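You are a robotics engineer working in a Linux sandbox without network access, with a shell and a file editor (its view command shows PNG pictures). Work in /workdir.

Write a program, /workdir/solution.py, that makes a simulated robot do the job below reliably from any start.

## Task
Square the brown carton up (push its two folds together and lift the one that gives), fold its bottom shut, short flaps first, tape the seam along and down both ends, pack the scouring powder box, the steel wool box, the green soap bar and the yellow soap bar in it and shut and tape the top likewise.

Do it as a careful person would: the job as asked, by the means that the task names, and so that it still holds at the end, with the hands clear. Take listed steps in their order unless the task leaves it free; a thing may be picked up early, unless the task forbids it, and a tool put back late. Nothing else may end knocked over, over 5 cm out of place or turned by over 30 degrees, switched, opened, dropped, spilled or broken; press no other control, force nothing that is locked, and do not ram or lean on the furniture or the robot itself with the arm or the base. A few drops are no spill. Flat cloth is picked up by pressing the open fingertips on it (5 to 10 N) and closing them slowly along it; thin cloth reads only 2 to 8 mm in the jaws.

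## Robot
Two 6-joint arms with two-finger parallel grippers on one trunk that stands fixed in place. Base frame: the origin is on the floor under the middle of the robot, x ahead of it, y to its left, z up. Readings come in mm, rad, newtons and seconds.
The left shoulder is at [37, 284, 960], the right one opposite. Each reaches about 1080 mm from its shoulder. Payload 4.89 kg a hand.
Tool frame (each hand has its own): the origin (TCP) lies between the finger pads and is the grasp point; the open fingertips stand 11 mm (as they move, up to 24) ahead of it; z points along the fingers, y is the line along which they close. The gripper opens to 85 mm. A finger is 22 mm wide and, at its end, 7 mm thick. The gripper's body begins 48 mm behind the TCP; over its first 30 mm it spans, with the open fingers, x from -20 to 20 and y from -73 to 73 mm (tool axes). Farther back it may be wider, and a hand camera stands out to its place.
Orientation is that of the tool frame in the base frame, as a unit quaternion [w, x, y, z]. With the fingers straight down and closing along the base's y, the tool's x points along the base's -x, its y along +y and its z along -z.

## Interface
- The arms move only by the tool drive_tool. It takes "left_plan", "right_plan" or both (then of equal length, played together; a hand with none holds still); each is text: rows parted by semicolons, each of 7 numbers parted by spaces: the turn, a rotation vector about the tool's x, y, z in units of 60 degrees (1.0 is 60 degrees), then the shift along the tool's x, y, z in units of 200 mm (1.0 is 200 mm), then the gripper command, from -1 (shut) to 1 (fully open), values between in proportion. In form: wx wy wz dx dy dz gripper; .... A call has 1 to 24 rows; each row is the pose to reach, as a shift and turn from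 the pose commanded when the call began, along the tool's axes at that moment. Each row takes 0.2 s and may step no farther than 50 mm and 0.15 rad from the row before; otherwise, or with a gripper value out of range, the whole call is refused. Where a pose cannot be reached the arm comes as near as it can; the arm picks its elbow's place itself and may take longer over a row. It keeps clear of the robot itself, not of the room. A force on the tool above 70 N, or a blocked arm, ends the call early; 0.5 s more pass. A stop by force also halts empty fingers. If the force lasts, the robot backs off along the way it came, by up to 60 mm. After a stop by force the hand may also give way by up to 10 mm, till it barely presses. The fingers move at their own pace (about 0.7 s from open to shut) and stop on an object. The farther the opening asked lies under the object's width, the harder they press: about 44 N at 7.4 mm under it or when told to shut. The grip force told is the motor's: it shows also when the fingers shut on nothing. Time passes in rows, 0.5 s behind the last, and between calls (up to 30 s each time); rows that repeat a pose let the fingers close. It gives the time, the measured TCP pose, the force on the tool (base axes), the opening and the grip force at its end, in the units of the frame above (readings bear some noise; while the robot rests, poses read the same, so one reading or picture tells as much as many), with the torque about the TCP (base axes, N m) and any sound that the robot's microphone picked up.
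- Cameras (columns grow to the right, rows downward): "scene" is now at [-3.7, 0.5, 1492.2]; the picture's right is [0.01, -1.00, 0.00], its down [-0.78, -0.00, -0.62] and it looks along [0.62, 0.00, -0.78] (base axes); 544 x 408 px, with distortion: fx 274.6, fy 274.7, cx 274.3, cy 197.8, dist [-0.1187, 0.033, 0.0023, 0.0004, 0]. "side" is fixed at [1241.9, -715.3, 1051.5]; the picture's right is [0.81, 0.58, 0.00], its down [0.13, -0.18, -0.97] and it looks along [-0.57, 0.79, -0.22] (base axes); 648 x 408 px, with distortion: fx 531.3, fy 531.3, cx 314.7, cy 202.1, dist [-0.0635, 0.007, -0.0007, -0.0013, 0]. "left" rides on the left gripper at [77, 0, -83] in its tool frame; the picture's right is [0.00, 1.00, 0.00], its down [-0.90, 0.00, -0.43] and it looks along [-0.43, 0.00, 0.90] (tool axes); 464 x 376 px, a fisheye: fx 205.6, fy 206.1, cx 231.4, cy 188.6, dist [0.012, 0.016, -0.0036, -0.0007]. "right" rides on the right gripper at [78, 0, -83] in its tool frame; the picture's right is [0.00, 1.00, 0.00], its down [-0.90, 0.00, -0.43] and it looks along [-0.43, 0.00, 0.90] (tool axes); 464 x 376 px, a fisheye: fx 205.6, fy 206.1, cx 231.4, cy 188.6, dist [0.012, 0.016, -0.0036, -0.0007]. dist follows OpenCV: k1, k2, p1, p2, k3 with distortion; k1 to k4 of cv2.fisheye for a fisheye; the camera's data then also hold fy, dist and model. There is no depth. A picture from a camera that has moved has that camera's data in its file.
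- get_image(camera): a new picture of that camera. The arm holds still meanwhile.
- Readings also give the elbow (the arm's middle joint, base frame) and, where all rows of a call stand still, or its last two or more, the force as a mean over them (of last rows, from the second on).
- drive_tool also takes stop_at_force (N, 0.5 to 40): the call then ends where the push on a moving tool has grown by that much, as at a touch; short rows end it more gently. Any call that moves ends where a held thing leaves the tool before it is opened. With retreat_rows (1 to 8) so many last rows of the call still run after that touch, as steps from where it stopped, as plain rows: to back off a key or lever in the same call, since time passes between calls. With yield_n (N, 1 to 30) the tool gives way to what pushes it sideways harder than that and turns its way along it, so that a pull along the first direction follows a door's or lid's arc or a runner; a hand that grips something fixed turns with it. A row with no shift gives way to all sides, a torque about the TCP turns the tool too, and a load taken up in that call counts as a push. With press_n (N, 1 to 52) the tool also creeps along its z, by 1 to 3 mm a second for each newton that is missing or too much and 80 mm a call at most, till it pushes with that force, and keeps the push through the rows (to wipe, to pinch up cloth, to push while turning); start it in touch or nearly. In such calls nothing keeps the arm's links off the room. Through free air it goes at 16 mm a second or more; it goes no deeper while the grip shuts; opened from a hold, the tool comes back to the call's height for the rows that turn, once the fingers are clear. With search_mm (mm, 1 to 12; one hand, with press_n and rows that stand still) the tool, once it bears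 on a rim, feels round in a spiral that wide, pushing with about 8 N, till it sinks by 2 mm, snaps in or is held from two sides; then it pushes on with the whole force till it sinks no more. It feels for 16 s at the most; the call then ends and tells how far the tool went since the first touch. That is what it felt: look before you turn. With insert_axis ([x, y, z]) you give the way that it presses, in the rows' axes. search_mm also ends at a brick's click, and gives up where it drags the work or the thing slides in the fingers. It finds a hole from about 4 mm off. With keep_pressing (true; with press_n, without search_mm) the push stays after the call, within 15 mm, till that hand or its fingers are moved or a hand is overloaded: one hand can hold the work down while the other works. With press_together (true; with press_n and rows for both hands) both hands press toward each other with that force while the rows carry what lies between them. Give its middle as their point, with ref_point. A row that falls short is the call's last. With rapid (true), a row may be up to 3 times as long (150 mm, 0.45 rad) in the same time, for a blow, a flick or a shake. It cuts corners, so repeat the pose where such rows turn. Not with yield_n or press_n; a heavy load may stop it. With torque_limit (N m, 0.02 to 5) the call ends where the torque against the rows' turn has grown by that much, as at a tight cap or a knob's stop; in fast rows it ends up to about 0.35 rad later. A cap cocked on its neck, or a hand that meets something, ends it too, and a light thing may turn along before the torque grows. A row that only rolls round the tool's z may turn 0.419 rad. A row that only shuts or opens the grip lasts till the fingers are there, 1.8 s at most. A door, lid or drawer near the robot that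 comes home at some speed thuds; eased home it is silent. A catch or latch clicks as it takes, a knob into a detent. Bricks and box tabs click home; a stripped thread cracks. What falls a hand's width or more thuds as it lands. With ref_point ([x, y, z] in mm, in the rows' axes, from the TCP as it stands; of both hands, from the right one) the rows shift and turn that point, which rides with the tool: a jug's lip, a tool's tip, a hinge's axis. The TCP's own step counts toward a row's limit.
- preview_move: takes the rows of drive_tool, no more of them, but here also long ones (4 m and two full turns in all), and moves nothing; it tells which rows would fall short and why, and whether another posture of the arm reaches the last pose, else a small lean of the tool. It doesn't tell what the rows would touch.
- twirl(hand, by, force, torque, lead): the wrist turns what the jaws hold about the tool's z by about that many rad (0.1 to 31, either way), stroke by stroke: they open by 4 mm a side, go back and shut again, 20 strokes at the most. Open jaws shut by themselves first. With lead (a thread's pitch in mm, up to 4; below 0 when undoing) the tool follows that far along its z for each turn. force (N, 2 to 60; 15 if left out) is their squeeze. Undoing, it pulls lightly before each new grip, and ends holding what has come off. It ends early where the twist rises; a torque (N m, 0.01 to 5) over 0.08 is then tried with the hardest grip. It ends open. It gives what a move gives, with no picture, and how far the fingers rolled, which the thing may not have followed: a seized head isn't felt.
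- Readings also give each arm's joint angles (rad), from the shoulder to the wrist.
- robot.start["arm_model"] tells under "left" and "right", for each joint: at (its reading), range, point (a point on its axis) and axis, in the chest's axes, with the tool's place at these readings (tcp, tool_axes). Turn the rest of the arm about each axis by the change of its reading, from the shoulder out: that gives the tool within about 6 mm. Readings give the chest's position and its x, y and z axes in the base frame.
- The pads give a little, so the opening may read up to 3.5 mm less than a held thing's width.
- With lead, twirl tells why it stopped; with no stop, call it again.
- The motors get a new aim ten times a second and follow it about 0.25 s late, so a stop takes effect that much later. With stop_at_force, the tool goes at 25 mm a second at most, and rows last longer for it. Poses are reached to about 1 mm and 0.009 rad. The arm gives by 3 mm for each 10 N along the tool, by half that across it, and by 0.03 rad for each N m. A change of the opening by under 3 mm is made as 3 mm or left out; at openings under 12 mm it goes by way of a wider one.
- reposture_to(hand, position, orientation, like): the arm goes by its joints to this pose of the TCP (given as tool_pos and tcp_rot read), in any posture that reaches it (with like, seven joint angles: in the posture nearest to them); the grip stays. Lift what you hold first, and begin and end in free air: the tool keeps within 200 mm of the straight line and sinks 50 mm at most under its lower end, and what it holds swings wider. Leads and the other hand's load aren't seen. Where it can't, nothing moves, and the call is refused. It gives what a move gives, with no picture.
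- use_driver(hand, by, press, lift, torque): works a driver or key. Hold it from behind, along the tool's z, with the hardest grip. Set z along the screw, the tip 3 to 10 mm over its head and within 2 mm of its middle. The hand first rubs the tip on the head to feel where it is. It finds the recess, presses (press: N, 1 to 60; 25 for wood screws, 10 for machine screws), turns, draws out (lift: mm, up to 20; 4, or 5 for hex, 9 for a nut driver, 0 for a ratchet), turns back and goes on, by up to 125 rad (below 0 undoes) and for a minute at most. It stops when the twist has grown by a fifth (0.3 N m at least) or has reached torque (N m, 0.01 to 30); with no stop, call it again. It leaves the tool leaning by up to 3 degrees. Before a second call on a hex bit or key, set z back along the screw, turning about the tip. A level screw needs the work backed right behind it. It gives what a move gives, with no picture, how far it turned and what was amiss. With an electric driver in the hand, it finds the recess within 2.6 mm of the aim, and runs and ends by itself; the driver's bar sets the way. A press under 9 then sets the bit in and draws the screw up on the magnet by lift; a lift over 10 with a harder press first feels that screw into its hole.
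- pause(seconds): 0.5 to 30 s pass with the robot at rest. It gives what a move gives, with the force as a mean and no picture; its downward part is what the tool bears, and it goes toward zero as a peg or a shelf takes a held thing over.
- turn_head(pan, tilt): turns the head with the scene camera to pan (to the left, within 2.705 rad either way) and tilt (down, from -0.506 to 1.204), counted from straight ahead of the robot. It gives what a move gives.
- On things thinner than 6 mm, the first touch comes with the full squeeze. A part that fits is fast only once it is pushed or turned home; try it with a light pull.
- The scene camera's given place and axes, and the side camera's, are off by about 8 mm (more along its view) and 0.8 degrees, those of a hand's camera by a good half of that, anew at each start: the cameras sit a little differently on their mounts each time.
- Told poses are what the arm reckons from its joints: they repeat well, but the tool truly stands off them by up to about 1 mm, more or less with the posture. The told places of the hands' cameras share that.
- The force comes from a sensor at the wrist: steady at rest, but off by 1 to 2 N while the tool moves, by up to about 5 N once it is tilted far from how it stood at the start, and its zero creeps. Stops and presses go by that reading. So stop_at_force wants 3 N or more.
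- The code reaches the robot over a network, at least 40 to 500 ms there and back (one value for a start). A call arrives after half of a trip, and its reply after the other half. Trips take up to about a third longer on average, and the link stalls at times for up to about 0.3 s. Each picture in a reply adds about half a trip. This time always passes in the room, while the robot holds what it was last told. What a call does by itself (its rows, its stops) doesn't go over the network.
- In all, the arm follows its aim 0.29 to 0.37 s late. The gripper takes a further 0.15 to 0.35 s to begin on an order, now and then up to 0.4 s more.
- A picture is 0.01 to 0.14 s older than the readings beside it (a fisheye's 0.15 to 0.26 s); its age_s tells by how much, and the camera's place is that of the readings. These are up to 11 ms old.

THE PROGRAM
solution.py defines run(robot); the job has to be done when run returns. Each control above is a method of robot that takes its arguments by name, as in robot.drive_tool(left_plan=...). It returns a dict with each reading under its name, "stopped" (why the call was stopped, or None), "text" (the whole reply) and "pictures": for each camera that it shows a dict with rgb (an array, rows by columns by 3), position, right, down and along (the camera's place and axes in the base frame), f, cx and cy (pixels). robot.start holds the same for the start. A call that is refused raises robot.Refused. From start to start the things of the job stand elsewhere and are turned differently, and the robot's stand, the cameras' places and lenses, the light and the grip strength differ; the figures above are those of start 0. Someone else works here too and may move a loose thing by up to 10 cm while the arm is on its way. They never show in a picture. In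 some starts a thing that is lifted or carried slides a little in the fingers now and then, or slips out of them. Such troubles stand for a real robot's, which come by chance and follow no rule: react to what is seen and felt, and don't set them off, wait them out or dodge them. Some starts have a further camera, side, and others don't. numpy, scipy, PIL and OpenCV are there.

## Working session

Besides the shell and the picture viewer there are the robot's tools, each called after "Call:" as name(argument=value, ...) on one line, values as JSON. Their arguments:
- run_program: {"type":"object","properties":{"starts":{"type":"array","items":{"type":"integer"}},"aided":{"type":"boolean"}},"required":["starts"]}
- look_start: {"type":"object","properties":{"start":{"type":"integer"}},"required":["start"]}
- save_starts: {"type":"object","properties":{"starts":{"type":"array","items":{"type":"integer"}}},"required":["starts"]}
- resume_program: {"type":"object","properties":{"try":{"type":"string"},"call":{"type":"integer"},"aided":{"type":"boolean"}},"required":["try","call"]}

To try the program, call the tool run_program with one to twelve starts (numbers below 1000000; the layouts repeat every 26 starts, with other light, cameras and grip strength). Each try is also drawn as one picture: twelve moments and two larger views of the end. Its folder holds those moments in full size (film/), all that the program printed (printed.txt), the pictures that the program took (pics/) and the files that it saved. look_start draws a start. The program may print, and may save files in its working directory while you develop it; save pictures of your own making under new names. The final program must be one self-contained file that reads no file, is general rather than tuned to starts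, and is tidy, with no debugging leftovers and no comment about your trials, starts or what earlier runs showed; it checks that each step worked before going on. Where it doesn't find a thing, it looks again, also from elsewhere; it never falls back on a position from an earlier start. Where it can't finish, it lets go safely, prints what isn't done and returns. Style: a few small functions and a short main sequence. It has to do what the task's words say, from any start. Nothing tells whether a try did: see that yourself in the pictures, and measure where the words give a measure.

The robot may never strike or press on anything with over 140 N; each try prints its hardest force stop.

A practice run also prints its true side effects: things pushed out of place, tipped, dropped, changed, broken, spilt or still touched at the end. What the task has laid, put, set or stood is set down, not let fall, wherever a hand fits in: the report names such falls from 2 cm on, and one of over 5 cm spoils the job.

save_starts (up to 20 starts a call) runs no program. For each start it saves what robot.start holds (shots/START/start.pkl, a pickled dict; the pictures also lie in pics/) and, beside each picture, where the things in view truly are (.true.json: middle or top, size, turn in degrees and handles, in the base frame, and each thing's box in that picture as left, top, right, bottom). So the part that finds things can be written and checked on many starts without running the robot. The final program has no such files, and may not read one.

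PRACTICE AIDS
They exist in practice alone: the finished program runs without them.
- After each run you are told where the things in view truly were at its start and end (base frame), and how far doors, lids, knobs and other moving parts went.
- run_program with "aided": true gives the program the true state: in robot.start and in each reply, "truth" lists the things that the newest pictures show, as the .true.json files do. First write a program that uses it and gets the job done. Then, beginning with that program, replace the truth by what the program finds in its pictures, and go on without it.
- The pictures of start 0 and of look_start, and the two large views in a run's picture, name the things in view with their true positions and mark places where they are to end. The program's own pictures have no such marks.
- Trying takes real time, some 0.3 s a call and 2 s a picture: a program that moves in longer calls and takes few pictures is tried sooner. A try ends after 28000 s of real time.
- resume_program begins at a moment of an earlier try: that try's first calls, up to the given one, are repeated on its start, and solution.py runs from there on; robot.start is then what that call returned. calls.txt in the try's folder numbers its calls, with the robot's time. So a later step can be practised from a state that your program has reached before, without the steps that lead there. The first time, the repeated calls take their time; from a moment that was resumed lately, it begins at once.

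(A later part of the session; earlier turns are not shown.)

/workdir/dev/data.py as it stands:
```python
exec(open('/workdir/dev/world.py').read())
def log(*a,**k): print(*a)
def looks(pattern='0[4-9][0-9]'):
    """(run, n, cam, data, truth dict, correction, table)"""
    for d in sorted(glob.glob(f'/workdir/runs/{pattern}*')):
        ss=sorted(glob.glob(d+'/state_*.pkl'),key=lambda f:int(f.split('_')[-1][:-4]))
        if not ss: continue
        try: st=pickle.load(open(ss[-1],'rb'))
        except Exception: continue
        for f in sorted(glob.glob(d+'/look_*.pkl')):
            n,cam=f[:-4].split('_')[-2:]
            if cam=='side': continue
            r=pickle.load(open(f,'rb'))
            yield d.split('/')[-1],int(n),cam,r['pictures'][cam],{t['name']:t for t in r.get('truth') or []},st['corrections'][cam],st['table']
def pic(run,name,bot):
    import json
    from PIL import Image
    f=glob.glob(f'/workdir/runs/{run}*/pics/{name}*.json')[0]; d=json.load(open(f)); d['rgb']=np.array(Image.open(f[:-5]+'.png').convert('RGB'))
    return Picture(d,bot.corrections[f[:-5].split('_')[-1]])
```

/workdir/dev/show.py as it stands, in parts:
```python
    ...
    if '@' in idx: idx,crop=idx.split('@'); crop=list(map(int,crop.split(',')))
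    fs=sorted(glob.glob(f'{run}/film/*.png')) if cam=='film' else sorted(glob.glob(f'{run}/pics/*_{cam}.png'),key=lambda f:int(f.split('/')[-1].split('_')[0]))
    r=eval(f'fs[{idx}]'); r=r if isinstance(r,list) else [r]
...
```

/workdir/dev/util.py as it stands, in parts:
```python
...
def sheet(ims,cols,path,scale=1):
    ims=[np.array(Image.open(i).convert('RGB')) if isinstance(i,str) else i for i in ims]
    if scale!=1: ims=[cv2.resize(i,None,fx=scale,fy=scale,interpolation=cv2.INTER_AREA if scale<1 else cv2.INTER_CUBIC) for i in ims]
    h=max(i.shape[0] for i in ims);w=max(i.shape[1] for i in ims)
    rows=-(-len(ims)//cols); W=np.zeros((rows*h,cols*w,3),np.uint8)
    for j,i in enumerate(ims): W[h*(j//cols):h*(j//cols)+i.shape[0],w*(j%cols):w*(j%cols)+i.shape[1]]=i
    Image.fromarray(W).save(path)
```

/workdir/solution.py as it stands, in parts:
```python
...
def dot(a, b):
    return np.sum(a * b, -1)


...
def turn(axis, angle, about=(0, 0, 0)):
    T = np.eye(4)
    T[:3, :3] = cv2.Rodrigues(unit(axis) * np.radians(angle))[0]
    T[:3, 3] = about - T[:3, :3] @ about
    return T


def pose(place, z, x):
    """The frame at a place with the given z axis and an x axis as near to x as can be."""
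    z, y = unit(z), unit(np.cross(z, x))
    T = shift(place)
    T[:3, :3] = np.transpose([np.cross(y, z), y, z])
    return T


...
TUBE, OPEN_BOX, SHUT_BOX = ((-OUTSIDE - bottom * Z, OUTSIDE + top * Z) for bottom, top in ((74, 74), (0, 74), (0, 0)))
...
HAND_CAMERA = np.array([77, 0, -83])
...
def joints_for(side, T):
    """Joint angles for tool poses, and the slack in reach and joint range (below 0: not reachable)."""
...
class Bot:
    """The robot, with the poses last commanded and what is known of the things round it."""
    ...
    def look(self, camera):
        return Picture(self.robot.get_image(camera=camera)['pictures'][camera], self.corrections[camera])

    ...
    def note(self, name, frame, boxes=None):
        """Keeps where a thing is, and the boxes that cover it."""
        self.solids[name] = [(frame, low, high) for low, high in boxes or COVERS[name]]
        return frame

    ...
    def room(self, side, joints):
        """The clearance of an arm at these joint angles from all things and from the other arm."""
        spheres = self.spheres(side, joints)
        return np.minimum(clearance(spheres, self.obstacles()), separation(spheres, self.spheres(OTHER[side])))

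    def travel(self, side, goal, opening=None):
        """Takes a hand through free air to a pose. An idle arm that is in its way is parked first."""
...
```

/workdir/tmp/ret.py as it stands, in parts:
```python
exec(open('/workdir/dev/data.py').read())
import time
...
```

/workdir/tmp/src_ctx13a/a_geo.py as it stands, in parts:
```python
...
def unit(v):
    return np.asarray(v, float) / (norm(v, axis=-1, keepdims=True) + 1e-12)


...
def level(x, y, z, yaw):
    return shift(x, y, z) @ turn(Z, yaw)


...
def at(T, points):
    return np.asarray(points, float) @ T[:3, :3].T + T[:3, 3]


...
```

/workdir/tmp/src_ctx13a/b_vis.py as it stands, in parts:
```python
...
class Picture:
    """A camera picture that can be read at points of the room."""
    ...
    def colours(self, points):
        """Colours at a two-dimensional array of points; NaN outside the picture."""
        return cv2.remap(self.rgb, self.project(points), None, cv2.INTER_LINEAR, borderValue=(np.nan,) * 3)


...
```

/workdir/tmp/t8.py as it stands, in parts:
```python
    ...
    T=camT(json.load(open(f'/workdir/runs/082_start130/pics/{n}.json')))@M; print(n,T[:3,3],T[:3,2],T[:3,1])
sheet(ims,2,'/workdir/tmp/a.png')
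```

View /workdir/runs/092_start162/film.png

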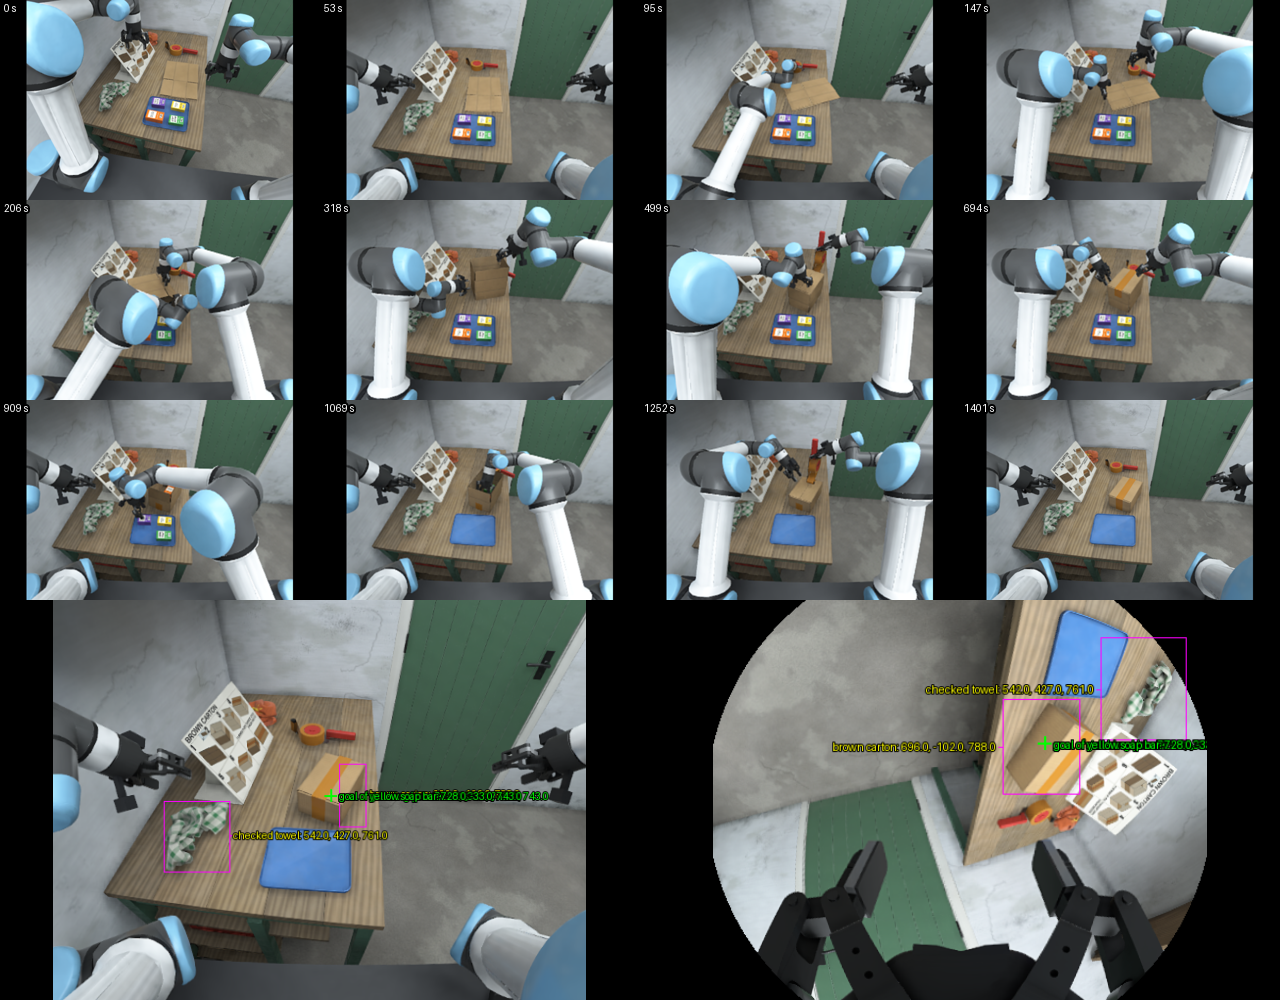

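```bash
cd /workdir && cat > dev/ends.py <<'EOF'
exec(open('/workdir/dev/data.py').read())
import json,sys
from PIL import Image
sys.path.insert(0,'/workdir/dev'); from util import sheet
E={142:(669,101,756,154),143:(687,25,756,-26),144:(717,-121,756,157),145:(689,81,742,155),146:(727,-167,747,154),147:(707,24,752,155),148:(759,-140,744,-25),149:(762,-125,754,155),150:(778,-124,751,160),151:(727,-129,746,152),152:(718,-149,748,155),162:(728,-33,743,155)}
def load(f):
    d=json.load(open(f)); d['rgb']=np.array(Image.open(f[:-5]+'.png').convert('RGB')); return d
ims=[];ims2=[]
for s,(x,y,z,yaw) in E.items():
    run=f'/workdir/runs/092_start{s}'; F=level(x,y,z+45,(yaw+90)%180-90)
    d=load(glob.glob(run+'/pics/007_scene.json')[0] if glob.glob(run+'/pics/007_scene.json') else sorted(glob.glob(run+'/pics/*_scene.json'))[-1]); P=Picture(d)
    im=np.array(Image.open(sorted(glob.glob(run+'/film/*.png'))[-1]).convert('RGB'))
    k=im.shape[1]/d['rgb'].shape[1]
    u,v=(np.array(P.pixels(F[:3,3][None])).ravel()[:2]*k).astype(int)
    c=cv2.resize(cv2.getRectSubPix(im,(130,130),(float(u),float(v-12))),(325,325),interpolation=cv2.INTER_CUBIC); cv2.putText(c,str(s),(3,14),0,0.5,(0,255,255),1); ims.append(c)
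sheet(ims,4,'/workdir/tmp/a.png')
EOF
grep -n "def \|^class" src/b_vis.py | head -20; python dev/ends.py
```

```text
4:def ramp(value, low, high):
8:def white_balanced(rgb):
17:class Picture:
20:    def __init__(self, data, correction=(0, 0, 0)):
26:    def project(self, points):
44:    def colours(self, points):
49:def hsv(colours):
53:def tint(hue, width, saturation):
55:    def likeness(colours):
65:def red(colours):
70:def dark(colours):
74:def robot_grey(colours):
79:def card(colours):
87:def white(colours):
92:def steel(colours):
100:def spot(pictures, height, patches, yaws, near=(800, 0), within=800):
124:def point_counts(faces, pitch):
128:def edge_points(faces, counts):
137:def hidden(points, eye, faces):
151:def edge_profiles(picture, points, normals, like, contrast):Traceback (most recent call last):
  File "/workdir/dev/ends.py", line 14, in <module>
    u,v=(np.array(P.pixels(F[:3,3][None])).ravel()[:2]*k).astype(int)
                  ^^^^^^^^
AttributeError: 'Picture' object has no attribute 'pixels'
```

```bash
cd /workdir && sed -n 17,48p src/b_vis.py; sed -i 's/np.array(P.pixels(F\[:3,3\]\[None\])).ravel()\[:2\]/np.array(P.project(F[:3,3][None])[0]).ravel()[:2]/' dev/ends.py; python dev/ends.py
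```

```text
class Picture:
    """A camera picture that can be read at points of the room."""

    def __init__(self, data, correction=(0, 0, 0)):
        self.data = data
        self.axes = np.array([data['right'], data['down'], data['along']])
        self.eye = data['position'] + correction @ self.axes
        self.rgb = white_balanced(cv2.GaussianBlur(np.asarray(data['rgb'], np.float32), (0, 0), 0.6) / 255)

    def project(self, points):
        ray = (points - self.eye) @ self.axes.T
        k, across = self.data['dist'], norm(ray[..., :2], axis=-1) + 1e-9
        off = np.arctan2(across, ray[..., 2])
        if self.data['model'] == 'fisheye':
            scale = off * np.polyval([*k[::-1], 1], off ** 2) / across
            x, y = ray[..., 0] * scale, ray[..., 1] * scale
            seen = off < 1.09
        else:
            a, b = (ray[..., i] / np.maximum(ray[..., 2], 1) for i in (0, 1))
            r2 = a * a + b * b
            scale = np.polyval([k[4], k[1], k[0], 1], r2)
            x = a * scale + 2 * k[2] * a * b + k[3] * (r2 + 2 * a * a)
            y = b * scale + 2 * k[3] * a * b + k[2] * (r2 + 2 * b * b)
            seen = off < 1.05
        pixel = np.stack([self.data['cx'] + self.data['f'] * x, self.data['cy'] + self.data['fy'] * y], -1)
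        return np.where(seen[..., None], pixel, -9).astype(np.float32)

    def colours(self, points):
        """Colours at a two-dimensional array of points; NaN outside the picture."""
        return cv2.remap(self.rgb, self.project(points), None, cv2.INTER_LINEAR, borderValue=(np.nan,) * 3)
```

View /workdir/tmp/a.png

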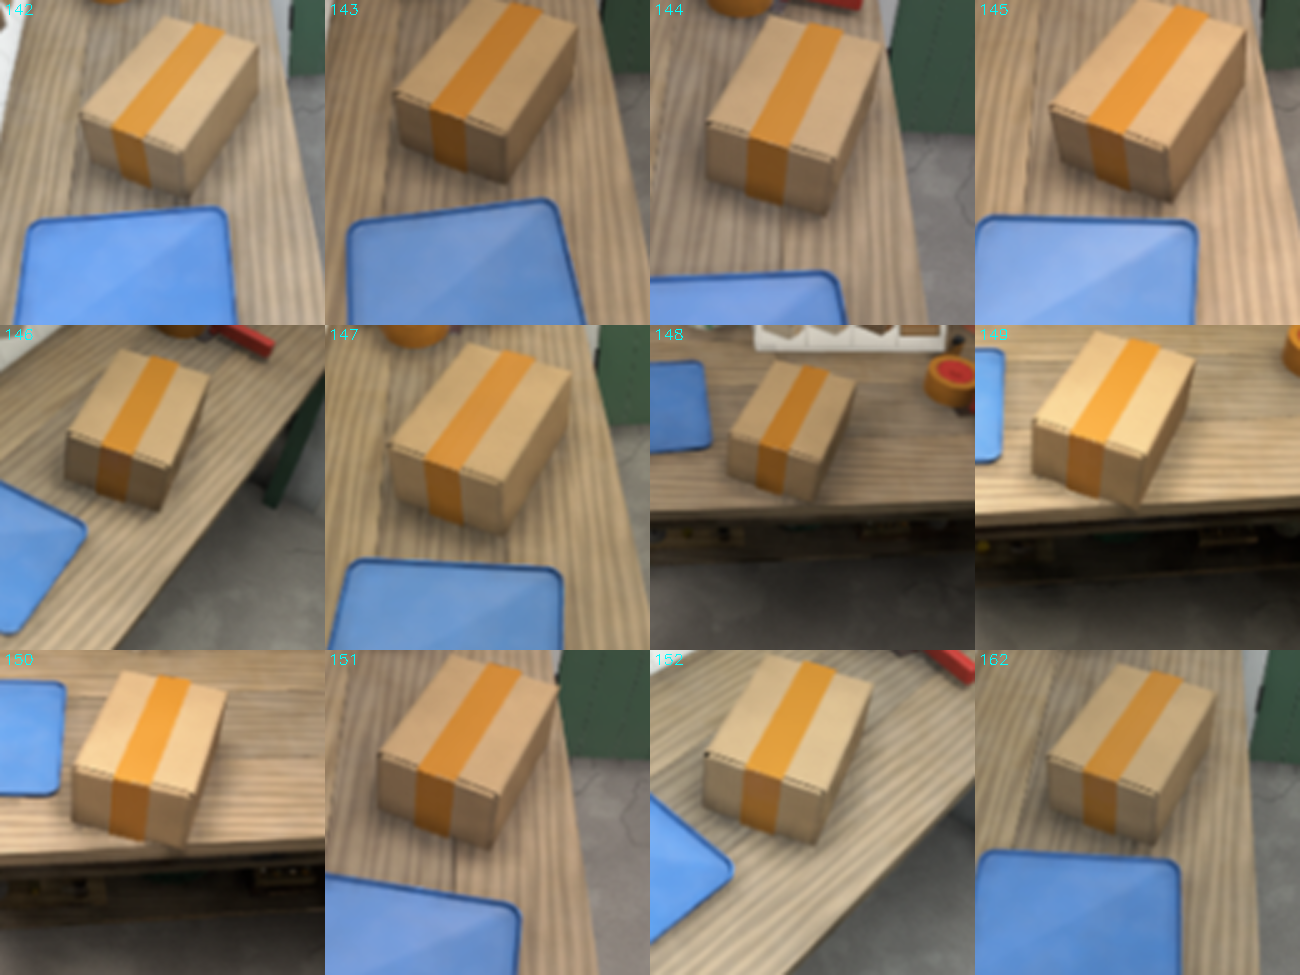

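```bash
cd /workdir && cat >> dev/ends.py <<'EOF'
ims=[]
for s,(x,y,z,yaw) in E.items():
    run=f'/workdir/runs/092_start{s}'; F=level(x,y,z+45,(yaw+90)%180-90)
    fs=sorted(glob.glob(run+'/pics/*.json'),key=lambda f:int(f.split('/')[-1].split('_')[0]))
    cams=[f[:-5].split('_')[-1] for f in fs]
    # check_tape pictures: the first left picture after 5+ right ones
    marks=[i for i in range(6,len(fs)) if cams[i]=='left' and cams[i-6:i]==['right']*6]
    wall=at(F,[[(113,yy,zz) for yy in np.linspace(-90,90,216)] for zz in np.linspace(60,-60,144)])
    def good(f):
        P=Picture(load(f)); return np.isfinite(P.colours(wall[::8,::8])).mean()**3*(unit(P.eye-wall.mean((0,1)))@F[:3,0])
    f=max(fs[marks[-1]-5:] if len(marks)==2 else fs[-12:],key=good)
    c=(np.nan_to_num(Picture(load(f)).colours(wall)).clip(0,1)**0.7*255).astype(np.uint8).copy()
    cv2.putText(c,f'{s} far {f.split("/")[-1][:-5]} {good(f):.2f}',(3,14),0,0.4,(0,255,255),1)
    b=cv2.resize(load(fs[marks[0]])['rgb'][40:256,124:340],(216,216)).copy(); cv2.putText(b,'bottom',(3,14),0,0.4,(0,255,255),1)
    ims.append(np.vstack([c,b])); print(s,len(marks),end='; ')
sheet(ims,6,'/workdir/tmp/b.png')
EOF
python dev/ends.py
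```

```text
142 2; 143 2; 144 3; 145 2; 146 2; 147 2; 148 2; 149 2; 150 2; 151 3; 152 2; 162 2; 
```

View /workdir/tmp/b.png

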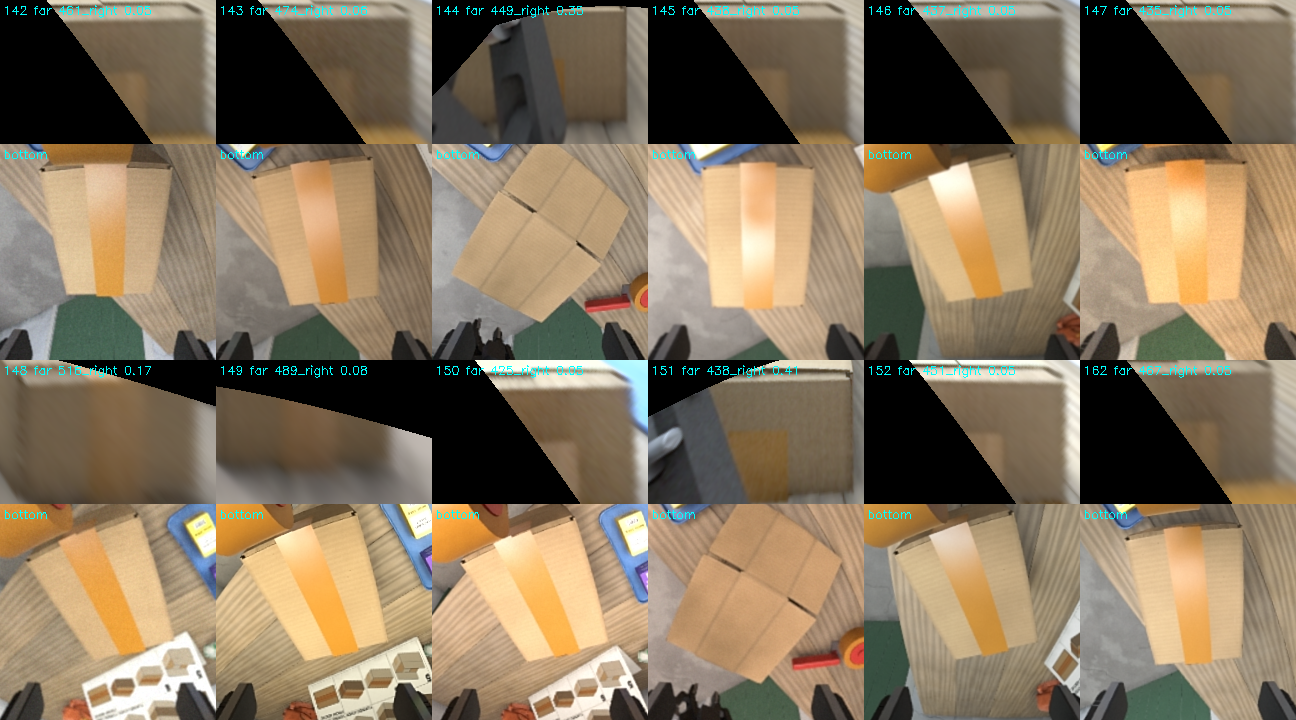

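```bash
cd /workdir && python - <<'EOF'
import glob,sys,cv2,numpy as np
from PIL import Image
sys.path.insert(0,'dev'); from util import sheet
ims=[]
for r in sorted(glob.glob('runs/092_*')):
    if glob.glob(r+'/pics/000_side.png'):
        im=np.array(Image.open(r+'/film.png').convert('RGB'))[640:960,760:1180].copy(); cv2.putText(im,r[-3:],(3,14),0,0.5,(0,255,255),1); ims.append(im); print(r[-3:],end=' ')
for s in (144,151):
    fs=sorted(glob.glob(f'runs/092_start{s}/pics/*.png'),key=lambda f:int(f.split('/')[-1].split('_')[0])); cams=[f[:-4].split('_')[-1] for f in fs]
    marks=[i for i in range(6,len(fs)) if cams[i]=='left' and cams[i-6:i]==['right']*6]
    im=np.array(Image.open(fs[marks[1]]).convert('RGB'))[:320,22:442].copy(); cv2.putText(im,f'{s} bottom',(3,14),0,0.5,(0,255,255),1); ims.append(im)
sheet(ims,3,'tmp/a.png')
EOF
```

```text
142 143 144 145 146 147 148 149 150 151 152 162 
```

View /workdir/tmp/a.png

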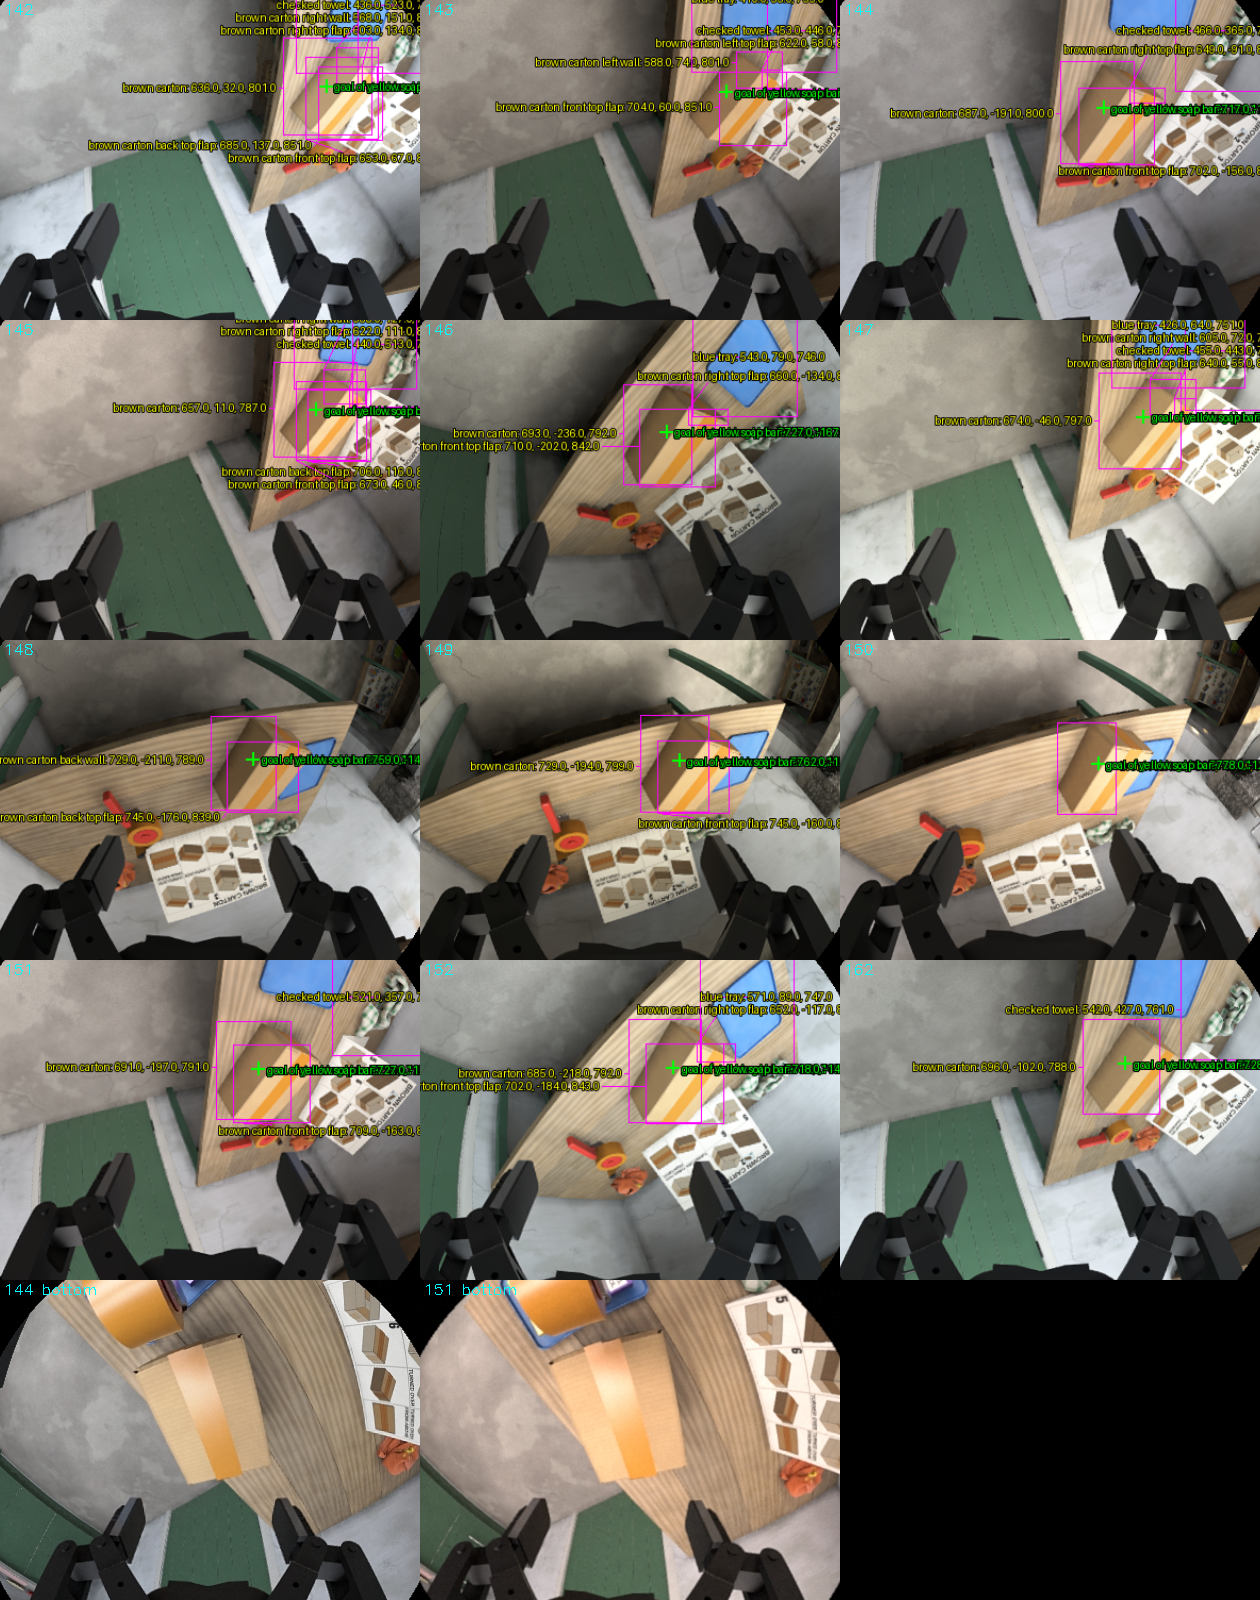

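```bash
cd /workdir && cmp solution.py tmp/final_092.py && printf 'def run(robot):\n    robot.get_image(camera="side")\n' > solution.py; for r in runs/092_*; do echo $r $(tail -1 $r/calls.txt) $(python -c "import json;print([round(v) for v in json.load(open('$r/pics/000_side.json'))['position']])"); done
```

```text
runs/092_start142 491 1341.0 s drive_tool [1346, -356, 1038]
runs/092_start143 511 1297.8 s drive_tool [1337, -415, 1232]
runs/092_start144 489 1386.6 s drive_tool [592, -183, 1801]
runs/092_start145 467 1218.4 s drive_tool [1411, -278, 1169]
runs/092_start146 454 1256.5 s drive_tool [-136, -121, 1206]
runs/092_start147 465 1167.4 s drive_tool [1234, -569, 1144]
runs/092_start148 464 1135.1 s drive_tool [309, 941, 1279]
runs/092_start149 437 1184.3 s drive_tool [297, -728, 1193]
runs/092_start150 454 1096.6 s drive_tool [678, -284, 1810]
runs/092_start151 497 1355.7 s drive_tool [1251, -718, 1205]
runs/092_start152 478 1204.8 s drive_tool [864, -932, 1151]
runs/092_start162 509 1401.1 s drive_tool [1274, -608, 1178]
```

```bash
cd /workdir && cat tmp/final_092.py > solution.py && cat >> solution.py <<'EOF'


def run(robot):
    x = round(robot.get_image(camera='side')['pictures']['side']['position'][0])
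    E = {592: (717, -121, 756, 157), -136: (727, -167, 747, 154), 678: (778, -124, 751, 160)}
    if x in E:
        a, b, z, yaw = E[x]
        bot = Bot(robot)
        F = bot.note('carton', level(a, b, z + 45, yaw - 180), [SHUT_BOX])
        bot.travel(R, F @ pose((250, 0, 190), (-0.25, 0, -1), X) @ turn(Z, 90))
        bot.look(R)
EOF
```

```text
(no output)
```

Call:
resume_program(try="092_start144", call=489)

```text
start 144: the program crashed; ended at 1387 s after 1 calls; force stops 0; side effects: none; picture: runs/093_start144/film.png
truly, at the start (base frame, mm): brown carton middle [665.0, -32.0, 750.0], turned 28.0 degrees; scouring powder box middle [341.0, 32.0, 771.0], turned 2.0 degrees; brown carton inside top [687.0, -71.0, 826.0], turned 28.0 degrees; steel wool box middle [441.0, 36.0, 770.0], turned 6.0 degrees; green soap bar middle [347.0, -92.0, 767.0], turned 5.0 degrees; yellow soap bar middle [447.0, -87.0, 767.0], turned 0.0 degrees; brown carton left top flap middle [594.0, 26.0, 756.0], turned to 0.0 degrees (shut 90.0, open 0.0); brown carton front top flap middle [623.0, 46.0, 750.0], turned to 0.0 degrees (shut 90.0, open 0.0); checked towel middle [466.0, 365.0, 773.0], its own corners [[378.0, 411.0, 749.0], [475.0, 355.0, 749.0], [566.0, 318.0, 749.0], [444.0, 452.0, 749.0]], 23% lying open; brown carton back top flap middle [755.0, 117.0, 759.0], turned to 0.0 degrees (shut 90.0, open 0.0); brown carton left wall middle [635.0, -49.0, 756.0], turned to 2.0 degrees (shut 90.0, open 0.0); blue tray middle [394.0, -28.0, 754.0], turned 3.0 degrees; carton leaflet middle [843.0, 297.0, 881.0], turned -9.0 degrees; brown carton back wall middle [797.0, 39.0, 759.0], turned to 178.0 degrees (shut 90.0, open 0.0); brown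 carton left bottom flap middle [675.0, -124.0, 756.0], turned to 0.0 degrees (shut 90.0, open 0.0); brown carton front bottom flap middle [708.0, -110.0, 750.0], turned to 0.0 degrees (shut 90.0, open 0.0)
truly, at the end (base frame, mm): brown carton middle [687.0, -191.0, 800.0], turned 157.0 degrees; scouring powder box middle [756.0, -136.0, 774.0], turned -113.0 degrees; brown carton inside top [717.0, -121.0, 756.0], turned 157.0 degrees; steel wool box middle [667.0, -99.0, 773.0], turned -114.0 degrees; green soap bar middle [763.0, -141.0, 808.0], turned 66.0 degrees; yellow soap bar middle [672.0, -101.0, 807.0], turned -113.0 degrees; checked towel middle [466.0, 365.0, 773.0], its own corners [[378.0, 411.0, 749.0], [475.0, 355.0, 749.0], [566.0, 318.0, 749.0], [444.0, 452.0, 749.0]], 23% lying open; brown carton front top flap middle [702.0, -156.0, 851.0], turned to 90.2 degrees (shut 90.0, open 0.0); brown carton right top flap middle [649.0, -91.0, 847.0], turned to 89.9 degrees (shut 90.0, open 0.0)
truly, parts that move: brown carton left top flap turns from 90 (shut) to 0 (open) degrees: 0 at the start, 0 to 92.5 on the way, 89.9 at the end; brown carton front top flap turns from 90 (shut) to 0 (open) degrees: 0 at the start, 0 to 90.3 on the way, 90.2 at the end; brown carton back top flap turns from 90 (shut) to 0 (open) degrees: 0 at the start, -1 to 90.4 on the way, 90.3 at the end; brown carton left wall turns from 90 (shut) to 0 (open) degrees: 2 at the start, 2 to 135 on the way, 89.5 at the end; brown carton back wall turns from 90 (shut) to 0 (open) degrees: 178 at the start, 45 to 178 on the way, 90.5 at the end; brown carton left bottom flap turns from 90 (shut) to 0 (open) degrees: 0 at the start, 0 to 98.9 on the way, 89.7 at the end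; brown carton front bottom flap turns from 90 (shut) to 0 (open) degrees: 0 at the start, 0 to 90.3 on the way, 90 at the end; brown carton back bottom flap turns from 90 (shut) to 0 (open) degrees: 0 at the start, -0.6 to 90.5 on the way, 90 at the end
Traceback (most recent call last):
  File "solution.py", line 1866, in run
    bot.travel(R, F @ pose((250, 0, 190), (-0.25, 0, -1), X) @ turn(Z, 90))
    ~~~~~~~~~~^^^^^^^^^^^^^^^^^^^^^^^^^^^^^^^^^^^^^^^^^^^^^^^^^^^^^^^^^^^^^
  File "solution.py", line 797, in travel
    raise Trouble(f'there is no free way for the {side} arm')
<run_path>.Trouble: there is no free way for the right arm
```

Call:
resume_program(try="092_start142", call=491)

```text
start 142: the program ran to its end; ended at 1342 s after 1 calls; force stops 0; side effects: none; picture: runs/094_start142/film.png
truly, at the start (base frame, mm): brown carton middle [681.0, 145.0, 750.0], turned -10.0 degrees; scouring powder box middle [351.0, 204.0, 771.0], turned 4.0 degrees; brown carton inside top [674.0, 101.0, 827.0], turned -10.0 degrees; steel wool box middle [451.0, 213.0, 770.0], turned 8.0 degrees; green soap bar middle [363.0, 80.0, 767.0], turned 7.0 degrees; yellow soap bar middle [463.0, 90.0, 767.0], turned 2.0 degrees; brown carton left bottom flap middle [633.0, 67.0, 757.0], turned to 0.0 degrees (shut 90.0, open 0.0); brown carton front bottom flap middle [667.0, 57.0, 750.0], turned to 0.0 degrees (shut 90.0, open 0.0); checked towel middle [436.0, 523.0, 774.0], its own corners [[342.0, 554.0, 749.0], [446.0, 514.0, 749.0], [541.0, 492.0, 749.0], [400.0, 605.0, 749.0]], 23% lying open; brown carton left wall middle [647.0, 150.0, 757.0], turned to 2.0 degrees (shut 90.0, open 0.0); carton leaflet middle [793.0, 474.0,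 881.0], turned 5.0 degrees; blue tray middle [407.0, 147.0, 755.0], turned 5.0 degrees; brown carton back bottom flap middle [814.0, 32.0, 759.0], turned to 0.0 degrees (shut 90.0, open 0.0); brown carton left top flap middle [661.0, 234.0, 757.0], turned to 0.0 degrees (shut 90.0, open 0.0); brown carton front top flap middle [696.0, 232.0, 750.0], turned to 0.0 degrees (shut 90.0, open 0.0); brown carton right bottom flap middle [850.0, 30.0, 753.0], turned to -0.0 degrees (shut 90.0, open 0.0)
truly, at the end (base frame, mm): brown carton middle [636.0, 32.0, 801.0], turned 154.0 degrees; scouring powder box middle [711.0, 80.0, 774.0], turned -116.0 degrees; brown carton inside top [669.0, 101.0, 756.0], turned 154.0 degrees; steel wool box middle [620.0, 128.0, 773.0], turned 63.0 degrees; green soap bar middle [709.0, 84.0, 808.0], turned 64.0 degrees; yellow soap bar middle [621.0, 127.0, 806.0], turned -116.0 degrees; brown carton right top flap middle [603.0, 134.0, 848.0], turned to 90.0 degrees (shut 90.0, open 0.0); brown carton right wall middle [568.0, 151.0, 801.0], turned to 89.4 degrees (shut 90.0, open 0.0); checked towel middle [436.0, 523.0, 774.0], its own corners [[342.0, 554.0, 749.0], [446.0, 514.0, 749.0], [541.0, 492.0, 749.0], [400.0, 605.0, 749.0]], 23% lying open; blue tray middle [407.0, 147.0, 755.0], turned 5.0 degrees; brown carton back top flap middle [685.0, 137.0, 851.0], turned to 90.3 degrees (shut 90.0, open 0.0); brown carton front top flap middle [653.0, 67.0, 851.0], turned to 90.2 degrees (shut 90.0, open 0.0); brown carton back wall middle [702.0, 171.0, 801.0], turned to 90.6 degrees (shut 90.0, open 0.0)
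truly, parts that move: brown carton left bottom flap turns from 90 (shut) to 0 (open) degrees: 0 at the start, 0 to 96.1 on the way, 89.7 at the end; brown carton front bottom flap turns from 90 (shut) to 0 (open) degrees: 0 at the start, 0 to 90.3 on the way, 90 at the end; brown carton left wall turns from 90 (shut) to 0 (open) degrees: 2 at the start, 2 to 135 on the way, 89.4 at the end; brown carton back bottom flap turns from 90 (shut) to 0 (open) degrees: 0 at the start, -0.1 to 90.5 on the way, 90 at the end; brown carton left top flap turns from 90 (shut) to 0 (open) degrees: 0 at the start, 0 to 92.1 on the way, 90 at the end; brown carton front top flap turns from 90 (shut) to 0 (open) degrees: 0 at the start, -0.2 to 90.3 on the way, 90.2 at the end; brown carton right bottom flap turns from 90 (shut) to 0 (open) degrees: -0 at the start, -0.8 to 93.3 on the way, 89.7 at the end; brown carton back wall turns from 90 (shut) to 0 (open) degrees: 178 at the start, 45 to 178 on the way, 90.6 at the end
```

```bash
cd /workdir && cat tmp/final_092.py > solution.py && cat >> solution.py <<'EOF'


def run(robot):
    x = round(robot.get_image(camera='side')['pictures']['side']['position'][0])
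    E = {592: (717, -121, 756, 157), -136: (727, -167, 747, 154), 678: (778, -124, 751, 160)}
    if x in E:
        a, b, z, yaw = E[x]
        bot = Bot(robot)
        F = bot.note('carton', level(a, b, z + 45, yaw - 180), [SHUT_BOX])
        g = np.random.default_rng(0)
        P = np.array([F @ pose(g.uniform((120, -200, 70), (330, 40, 200)), g.normal((0, 0, -1), 0.5), g.normal(size=3))
                      for _ in range(20000)])
        J, slack = joints_for(R, P)
        eye = P[:, :3, :3] @ HAND_CAMERA + P[:, :3, 3]
        ray = unit(at(F, (113, 0, 0)) - eye)
        ok = (slack > 10) & (bot.room(R, J) > 40) & (dot(ray, P[:, :3, :3] @ unit((-0.1, 0, 1))) > 0.85)
        bot.travel(R, P[np.argmax(np.where(ok, -ray @ F[:3, 0], -9))])
        bot.look(R)
EOF
```

```text
(no output)
```

Call:
resume_program(try="092_start144", call=489)

```text
start 144: the program ran to its end; ended at 1395 s after 3 calls; force stops 0; side effects: none; picture: runs/095_start144/film.png
truly, at the start (base frame, mm): brown carton middle [665.0, -32.0, 750.0], turned 28.0 degrees; scouring powder box middle [341.0, 32.0, 771.0], turned 2.0 degrees; brown carton inside top [687.0, -71.0, 826.0], turned 28.0 degrees; steel wool box middle [441.0, 36.0, 770.0], turned 6.0 degrees; green soap bar middle [347.0, -92.0, 767.0], turned 5.0 degrees; yellow soap bar middle [447.0, -87.0, 767.0], turned 0.0 degrees; brown carton left top flap middle [594.0, 26.0, 756.0], turned to 0.0 degrees (shut 90.0, open 0.0); brown carton front top flap middle [623.0, 46.0, 750.0], turned to 0.0 degrees (shut 90.0, open 0.0); checked towel middle [466.0, 365.0, 773.0], its own corners [[378.0, 411.0, 749.0], [475.0, 355.0, 749.0], [566.0, 318.0, 749.0], [444.0, 452.0, 749.0]], 23%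 lying open; brown carton back top flap middle [755.0, 117.0, 759.0], turned to 0.0 degrees (shut 90.0, open 0.0); brown carton left wall middle [635.0, -49.0, 756.0], turned to 2.0 degrees (shut 90.0, open 0.0); blue tray middle [394.0, -28.0, 754.0], turned 3.0 degrees; carton leaflet middle [843.0, 297.0, 881.0], turned -9.0 degrees; brown carton back wall middle [797.0, 39.0, 759.0], turned to 178.0 degrees (shut 90.0, open 0.0); brown carton left bottom flap middle [675.0, -124.0, 756.0], turned to 0.0 degrees (shut 90.0, open 0.0); brown carton front bottom flap middle [708.0, -110.0, 750.0], turned to 0.0 degrees (shut 90.0, open 0.0)
truly, at the end (base frame, mm): brown carton middle [687.0, -191.0, 800.0], turned 157.0 degrees; brown carton left wall middle [820.0, -164.0, 800.0], turned to 89.5 degrees (shut 90.0, open 0.0); brown carton left top flap middle [784.0, -149.0, 847.0], turned to 89.9 degrees (shut 90.0, open 0.0); brown carton front top flap middle [702.0, -156.0, 851.0], turned to 90.2 degrees (shut 90.0, open 0.0); red tape gun middle [1017.0, -96.0, 777.0], turned 70.0 degrees; brown carton back top flap middle [731.0, -84.0, 851.0], turned to 90.3 degrees (shut 90.0, open 0.0); brown carton back wall middle [746.0, -49.0, 800.0], turned to 90.5 degrees (shut 90.0, open 0.0); checked towel middle [466.0, 365.0, 773.0], its own corners [[378.0, 411.0, 749.0], [475.0, 355.0, 749.0], [566.0, 318.0, 749.0], [444.0, 452.0, 749.0]], 23% lying open; brown carton right top flap middle [649.0, -91.0, 847.0], turned to 89.9 degrees (shut 90.0, open 0.0); brown carton right wall middle [614.0, -76.0, 800.0], turned to 89.5 degrees (shut 90.0, open 0.0)
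truly, parts that move: brown carton left top flap turns from 90 (shut) to 0 (open) degrees: 0 at the start, 0 to 89.9 on the way, 89.9 at the end; brown carton front top flap turns from 90 (shut) to 0 (open) degrees: 0 at the start, 0 to 90.2 on the way, 90.2 at the end; brown carton back top flap turns from 90 (shut) to 0 (open) degrees: 0 at the start, 0 to 90.3 on the way, 90.3 at the end; brown carton left wall turns from 90 (shut) to 0 (open) degrees: 2 at the start, 2 to 89.5 on the way, 89.5 at the end; brown carton back wall turns from 90 (shut) to 0 (open) degrees: 178 at the start, 90.5 to 178 on the way, 90.5 at the end; brown carton left bottom flap turns from 90 (shut) to 0 (open) degrees: 0 at the start, 0 to 0 on the way, 0 at the end; brown carton front bottom flap turns from 90 (shut) to 0 (open) degrees: 0 at the start, 0 to 0 on the way, 0 at the end; brown carton right top flap turns from 90 (shut) to 0 (open) degrees: 89.9 at the start, 89.9 to 89.9 on the way, 89.9 at the end
```

Call:
resume_program(try="092_start143", call=511)

```text
start 143: the program ran to its end; ended at 1298 s after 1 calls; force stops 0; side effects: none; picture: runs/096_start143/film.png
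truly, at the start (base frame, mm): brown carton middle [686.0, 32.0, 750.0], turned 19.0 degrees; scouring powder box middle [351.0, 106.0, 772.0], turned 8.0 degrees; brown carton inside top [700.0, -10.0, 827.0], turned 19.0 degrees; steel wool box middle [450.0, 122.0, 771.0], turned 12.0 degrees; green soap bar middle [371.0, -16.0, 768.0], turned 11.0 degrees; yellow soap bar middle [469.0, -1.0, 768.0], turned 6.0 degrees; brown carton left bottom flap middle [680.0, -60.0, 757.0], turned to 0.0 degrees (shut 90.0, open 0.0); carton leaflet middle [812.0, 377.0, 881.0], turned 3.0 degrees; brown carton front bottom flap middle [714.0, -52.0, 750.0], turned to 0.0 degrees (shut 90.0, open 0.0); checked towel middle [453.0, 446.0, 774.0], its own corners [[360.0, 481.0, 749.0], [462.0, 436.0, 749.0], [557.0, 409.0, 749.0], [421.0, 529.0, 749.0]], 23% lying open; brown carton left top flap middle [625.0, 101.0, 757.0], turned to 0.0 degrees (shut 90.0, open 0.0); brown carton front top flap middle [657.0, 116.0, 750.0], turned to 0.0 degrees (shut 90.0, open 0.0); brown carton left wall middle [653.0, 21.0, 757.0], turned to 2.0 degrees (shut 90.0, open 0.0); brown carton back top flap middle [800.0, 164.0, 759.0], turned to 0.0 degrees (shut 90.0, open 0.0); brown carton right top flap middle [834.0, 171.0, 753.0], turned to -0.0 degrees (shut 90.0, open 0.0); blue tray middle [410.0, 53.0, 755.0], turned 9.0 degrees
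truly, at the end (base frame, mm): brown carton middle [721.0, 94.0, 801.0], turned -26.0 degrees; scouring powder box middle [727.0, 3.0, 775.0], turned -116.0 degrees; brown carton inside top [687.0, 25.0, 756.0], turned -26.0 degrees; steel wool box middle [637.0, 47.0, 774.0], turned -116.0 degrees; green soap bar middle [729.0, 1.0, 809.0], turned 62.0 degrees; yellow soap bar middle [639.0, 48.0, 807.0], turned 63.0 degrees; checked towel middle [453.0, 446.0, 774.0], its own corners [[360.0, 481.0, 749.0], [462.0, 436.0, 749.0], [557.0, 409.0, 749.0], [421.0, 529.0, 749.0]], 23% lying open; brown carton left top flap middle [622.0, 58.0, 848.0], turned to 89.9 degrees (shut 90.0, open 0.0); brown carton left wall middle [588.0, 74.0, 801.0], turned to 89.0 degrees (shut 90.0, open 0.0); blue tray middle [410.0, 53.0, 755.0], turned 9.0 degrees; brown carton front top flap middle [704.0, 60.0, 851.0], turned to 90.3 degrees (shut 90.0, open 0.0)
truly, parts that move: brown carton left bottom flap turns from 90 (shut) to 0 (open) degrees: 0 at the start, 0 to 97.2 on the way, 89.7 at the end; brown carton front bottom flap turns from 90 (shut) to 0 (open) degrees: 0 at the start, 0 to 90.3 on the way, 90 at the end; brown carton left top flap turns from 90 (shut) to 0 (open) degrees: 0 at the start, 0 to 97.5 on the way, 89.9 at the end; brown carton front top flap turns from 90 (shut) to 0 (open) degrees: 0 at the start, 0 to 90.4 on the way, 90.3 at the end; brown carton left wall turns from 90 (shut) to 0 (open) degrees: 2 at the start, 2 to 135 on the way, 89 at the end; brown carton back top flap turns from 90 (shut) to 0 (open) degrees: 0 at the start, -0.8 to 90.3 on the way, 90.2 at the end; brown carton right top flap turns from 90 (shut) to 0 (open) degrees: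 -0 at the start, -0 to 92.6 on the way, 89.9 at the end; brown carton back wall turns from 90 (shut) to 0 (open) degrees: 178 at the start, 45 to 178 on the way, 91 at the end
```

Call:
resume_program(try="092_start145", call=467)

```text
start 145: the program ran to its end; ended at 1219 s after 1 calls; force stops 0; side effects: none; picture: runs/097_start145/film.png
truly, at the start (base frame, mm): brown carton middle [702.0, 122.0, 736.0], turned -15.0 degrees; scouring powder box middle [377.0, 217.0, 758.0], turned -2.0 degrees; brown carton inside top [691.0, 78.0, 813.0], turned -15.0 degrees; steel wool box middle [477.0, 215.0, 757.0], turned 2.0 degrees; green soap bar middle [375.0, 93.0, 754.0], turned 1.0 degrees; yellow soap bar middle [475.0, 91.0, 754.0], turned -4.0 degrees; brown carton left bottom flap middle [646.0, 49.0, 743.0], turned to 0.0 degrees (shut 90.0, open 0.0); brown carton front bottom flap middle [679.0, 36.0, 736.0], turned to 0.0 degrees (shut 90.0, open 0.0); brown carton back bottom flap middle [824.0, -3.0, 745.0], turned to 0.0 degrees (shut 90.0, open 0.0); brown carton left wall middle [668.0, 131.0, 743.0], turned to 2.0 degrees (shut 90.0, open 0.0); checked towel middle [440.0, 513.0, 760.0], its own corners [[345.0, 542.0, 735.0], [450.0, 503.0, 735.0], [546.0, 483.0, 735.0], [403.0, 594.0, 735.0]], 23% lying open; brown carton right bottom flap middle [859.0, -9.0, 739.0], turned to -0.0 degrees (shut 90.0, open 0.0); brown carton back wall middle [847.0, 82.0, 745.0], turned to 178.0 degrees (shut 90.0, open 0.0); blue tray middle [426.0, 154.0, 741.0], turned -1.0 degrees; brown carton left top flap middle [690.0, 213.0, 743.0], turned to 0.0 degrees (shut 90.0, open 0.0); brown carton right wall middle [881.0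, 73.0, 739.0], turned to 2.0 degrees (shut 90.0, open 0.0)
truly, at the end (base frame, mm): brown carton middle [657.0, 11.0, 787.0], turned 155.0 degrees; scouring powder box middle [731.0, 59.0, 761.0], turned -115.0 degrees; brown carton inside top [689.0, 81.0, 742.0], turned 155.0 degrees; steel wool box middle [638.0, 103.0, 760.0], turned 65.0 degrees; green soap bar middle [733.0, 59.0, 795.0], turned 65.0 degrees; yellow soap bar middle [643.0, 101.0, 793.0], turned -115.0 degrees; checked towel middle [440.0, 513.0, 760.0], its own corners [[345.0, 542.0, 735.0], [450.0, 503.0, 735.0], [546.0, 483.0, 735.0], [403.0, 594.0, 735.0]], 23% lying open; brown carton right top flap middle [622.0, 111.0, 834.0], turned to 90.0 degrees (shut 90.0, open 0.0); brown carton right wall middle [588.0, 127.0, 787.0], turned to 90.1 degrees (shut 90.0, open 0.0); blue tray middle [426.0, 154.0, 741.0], turned -1.0 degrees; brown carton back top flap middle [706.0, 116.0, 837.0], turned to 90.3 degrees (shut 90.0, open 0.0); brown carton front top flap middle [673.0, 46.0, 838.0], turned to 90.2 degrees (shut 90.0, open 0.0)
truly, parts that move: brown carton left bottom flap turns from 90 (shut) to 0 (open) degrees: 0 at the start, 0 to 96.6 on the way, 89.7 at the end; brown carton front bottom flap turns from 90 (shut) to 0 (open) degrees: 0 at the start, 0 to 90.3 on the way, 90 at the end; brown carton back bottom flap turns from 90 (shut) to 0 (open) degrees: 0 at the start, 0 to 90.3 on the way, 90 at the end; brown carton left wall turns from 90 (shut) to 0 (open) degrees: 2 at the start, 2 to 135 on the way, 90.1 at the end; brown carton right bottom flap turns from 90 (shut) to 0 (open) degrees: -0 at the start, -0.2 to 93.3 on the way, 89.7 at the end; brown carton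 back wall turns from 90 (shut) to 0 (open) degrees: 178 at the start, 45 to 178 on the way, 89.9 at the end; brown carton left top flap turns from 90 (shut) to 0 (open) degrees: 0 at the start, 0 to 93.5 on the way, 90 at the end; brown carton right wall turns from 90 (shut) to 0 (open) degrees: 2 at the start, 2 to 135 on the way, 90.1 at the end
```

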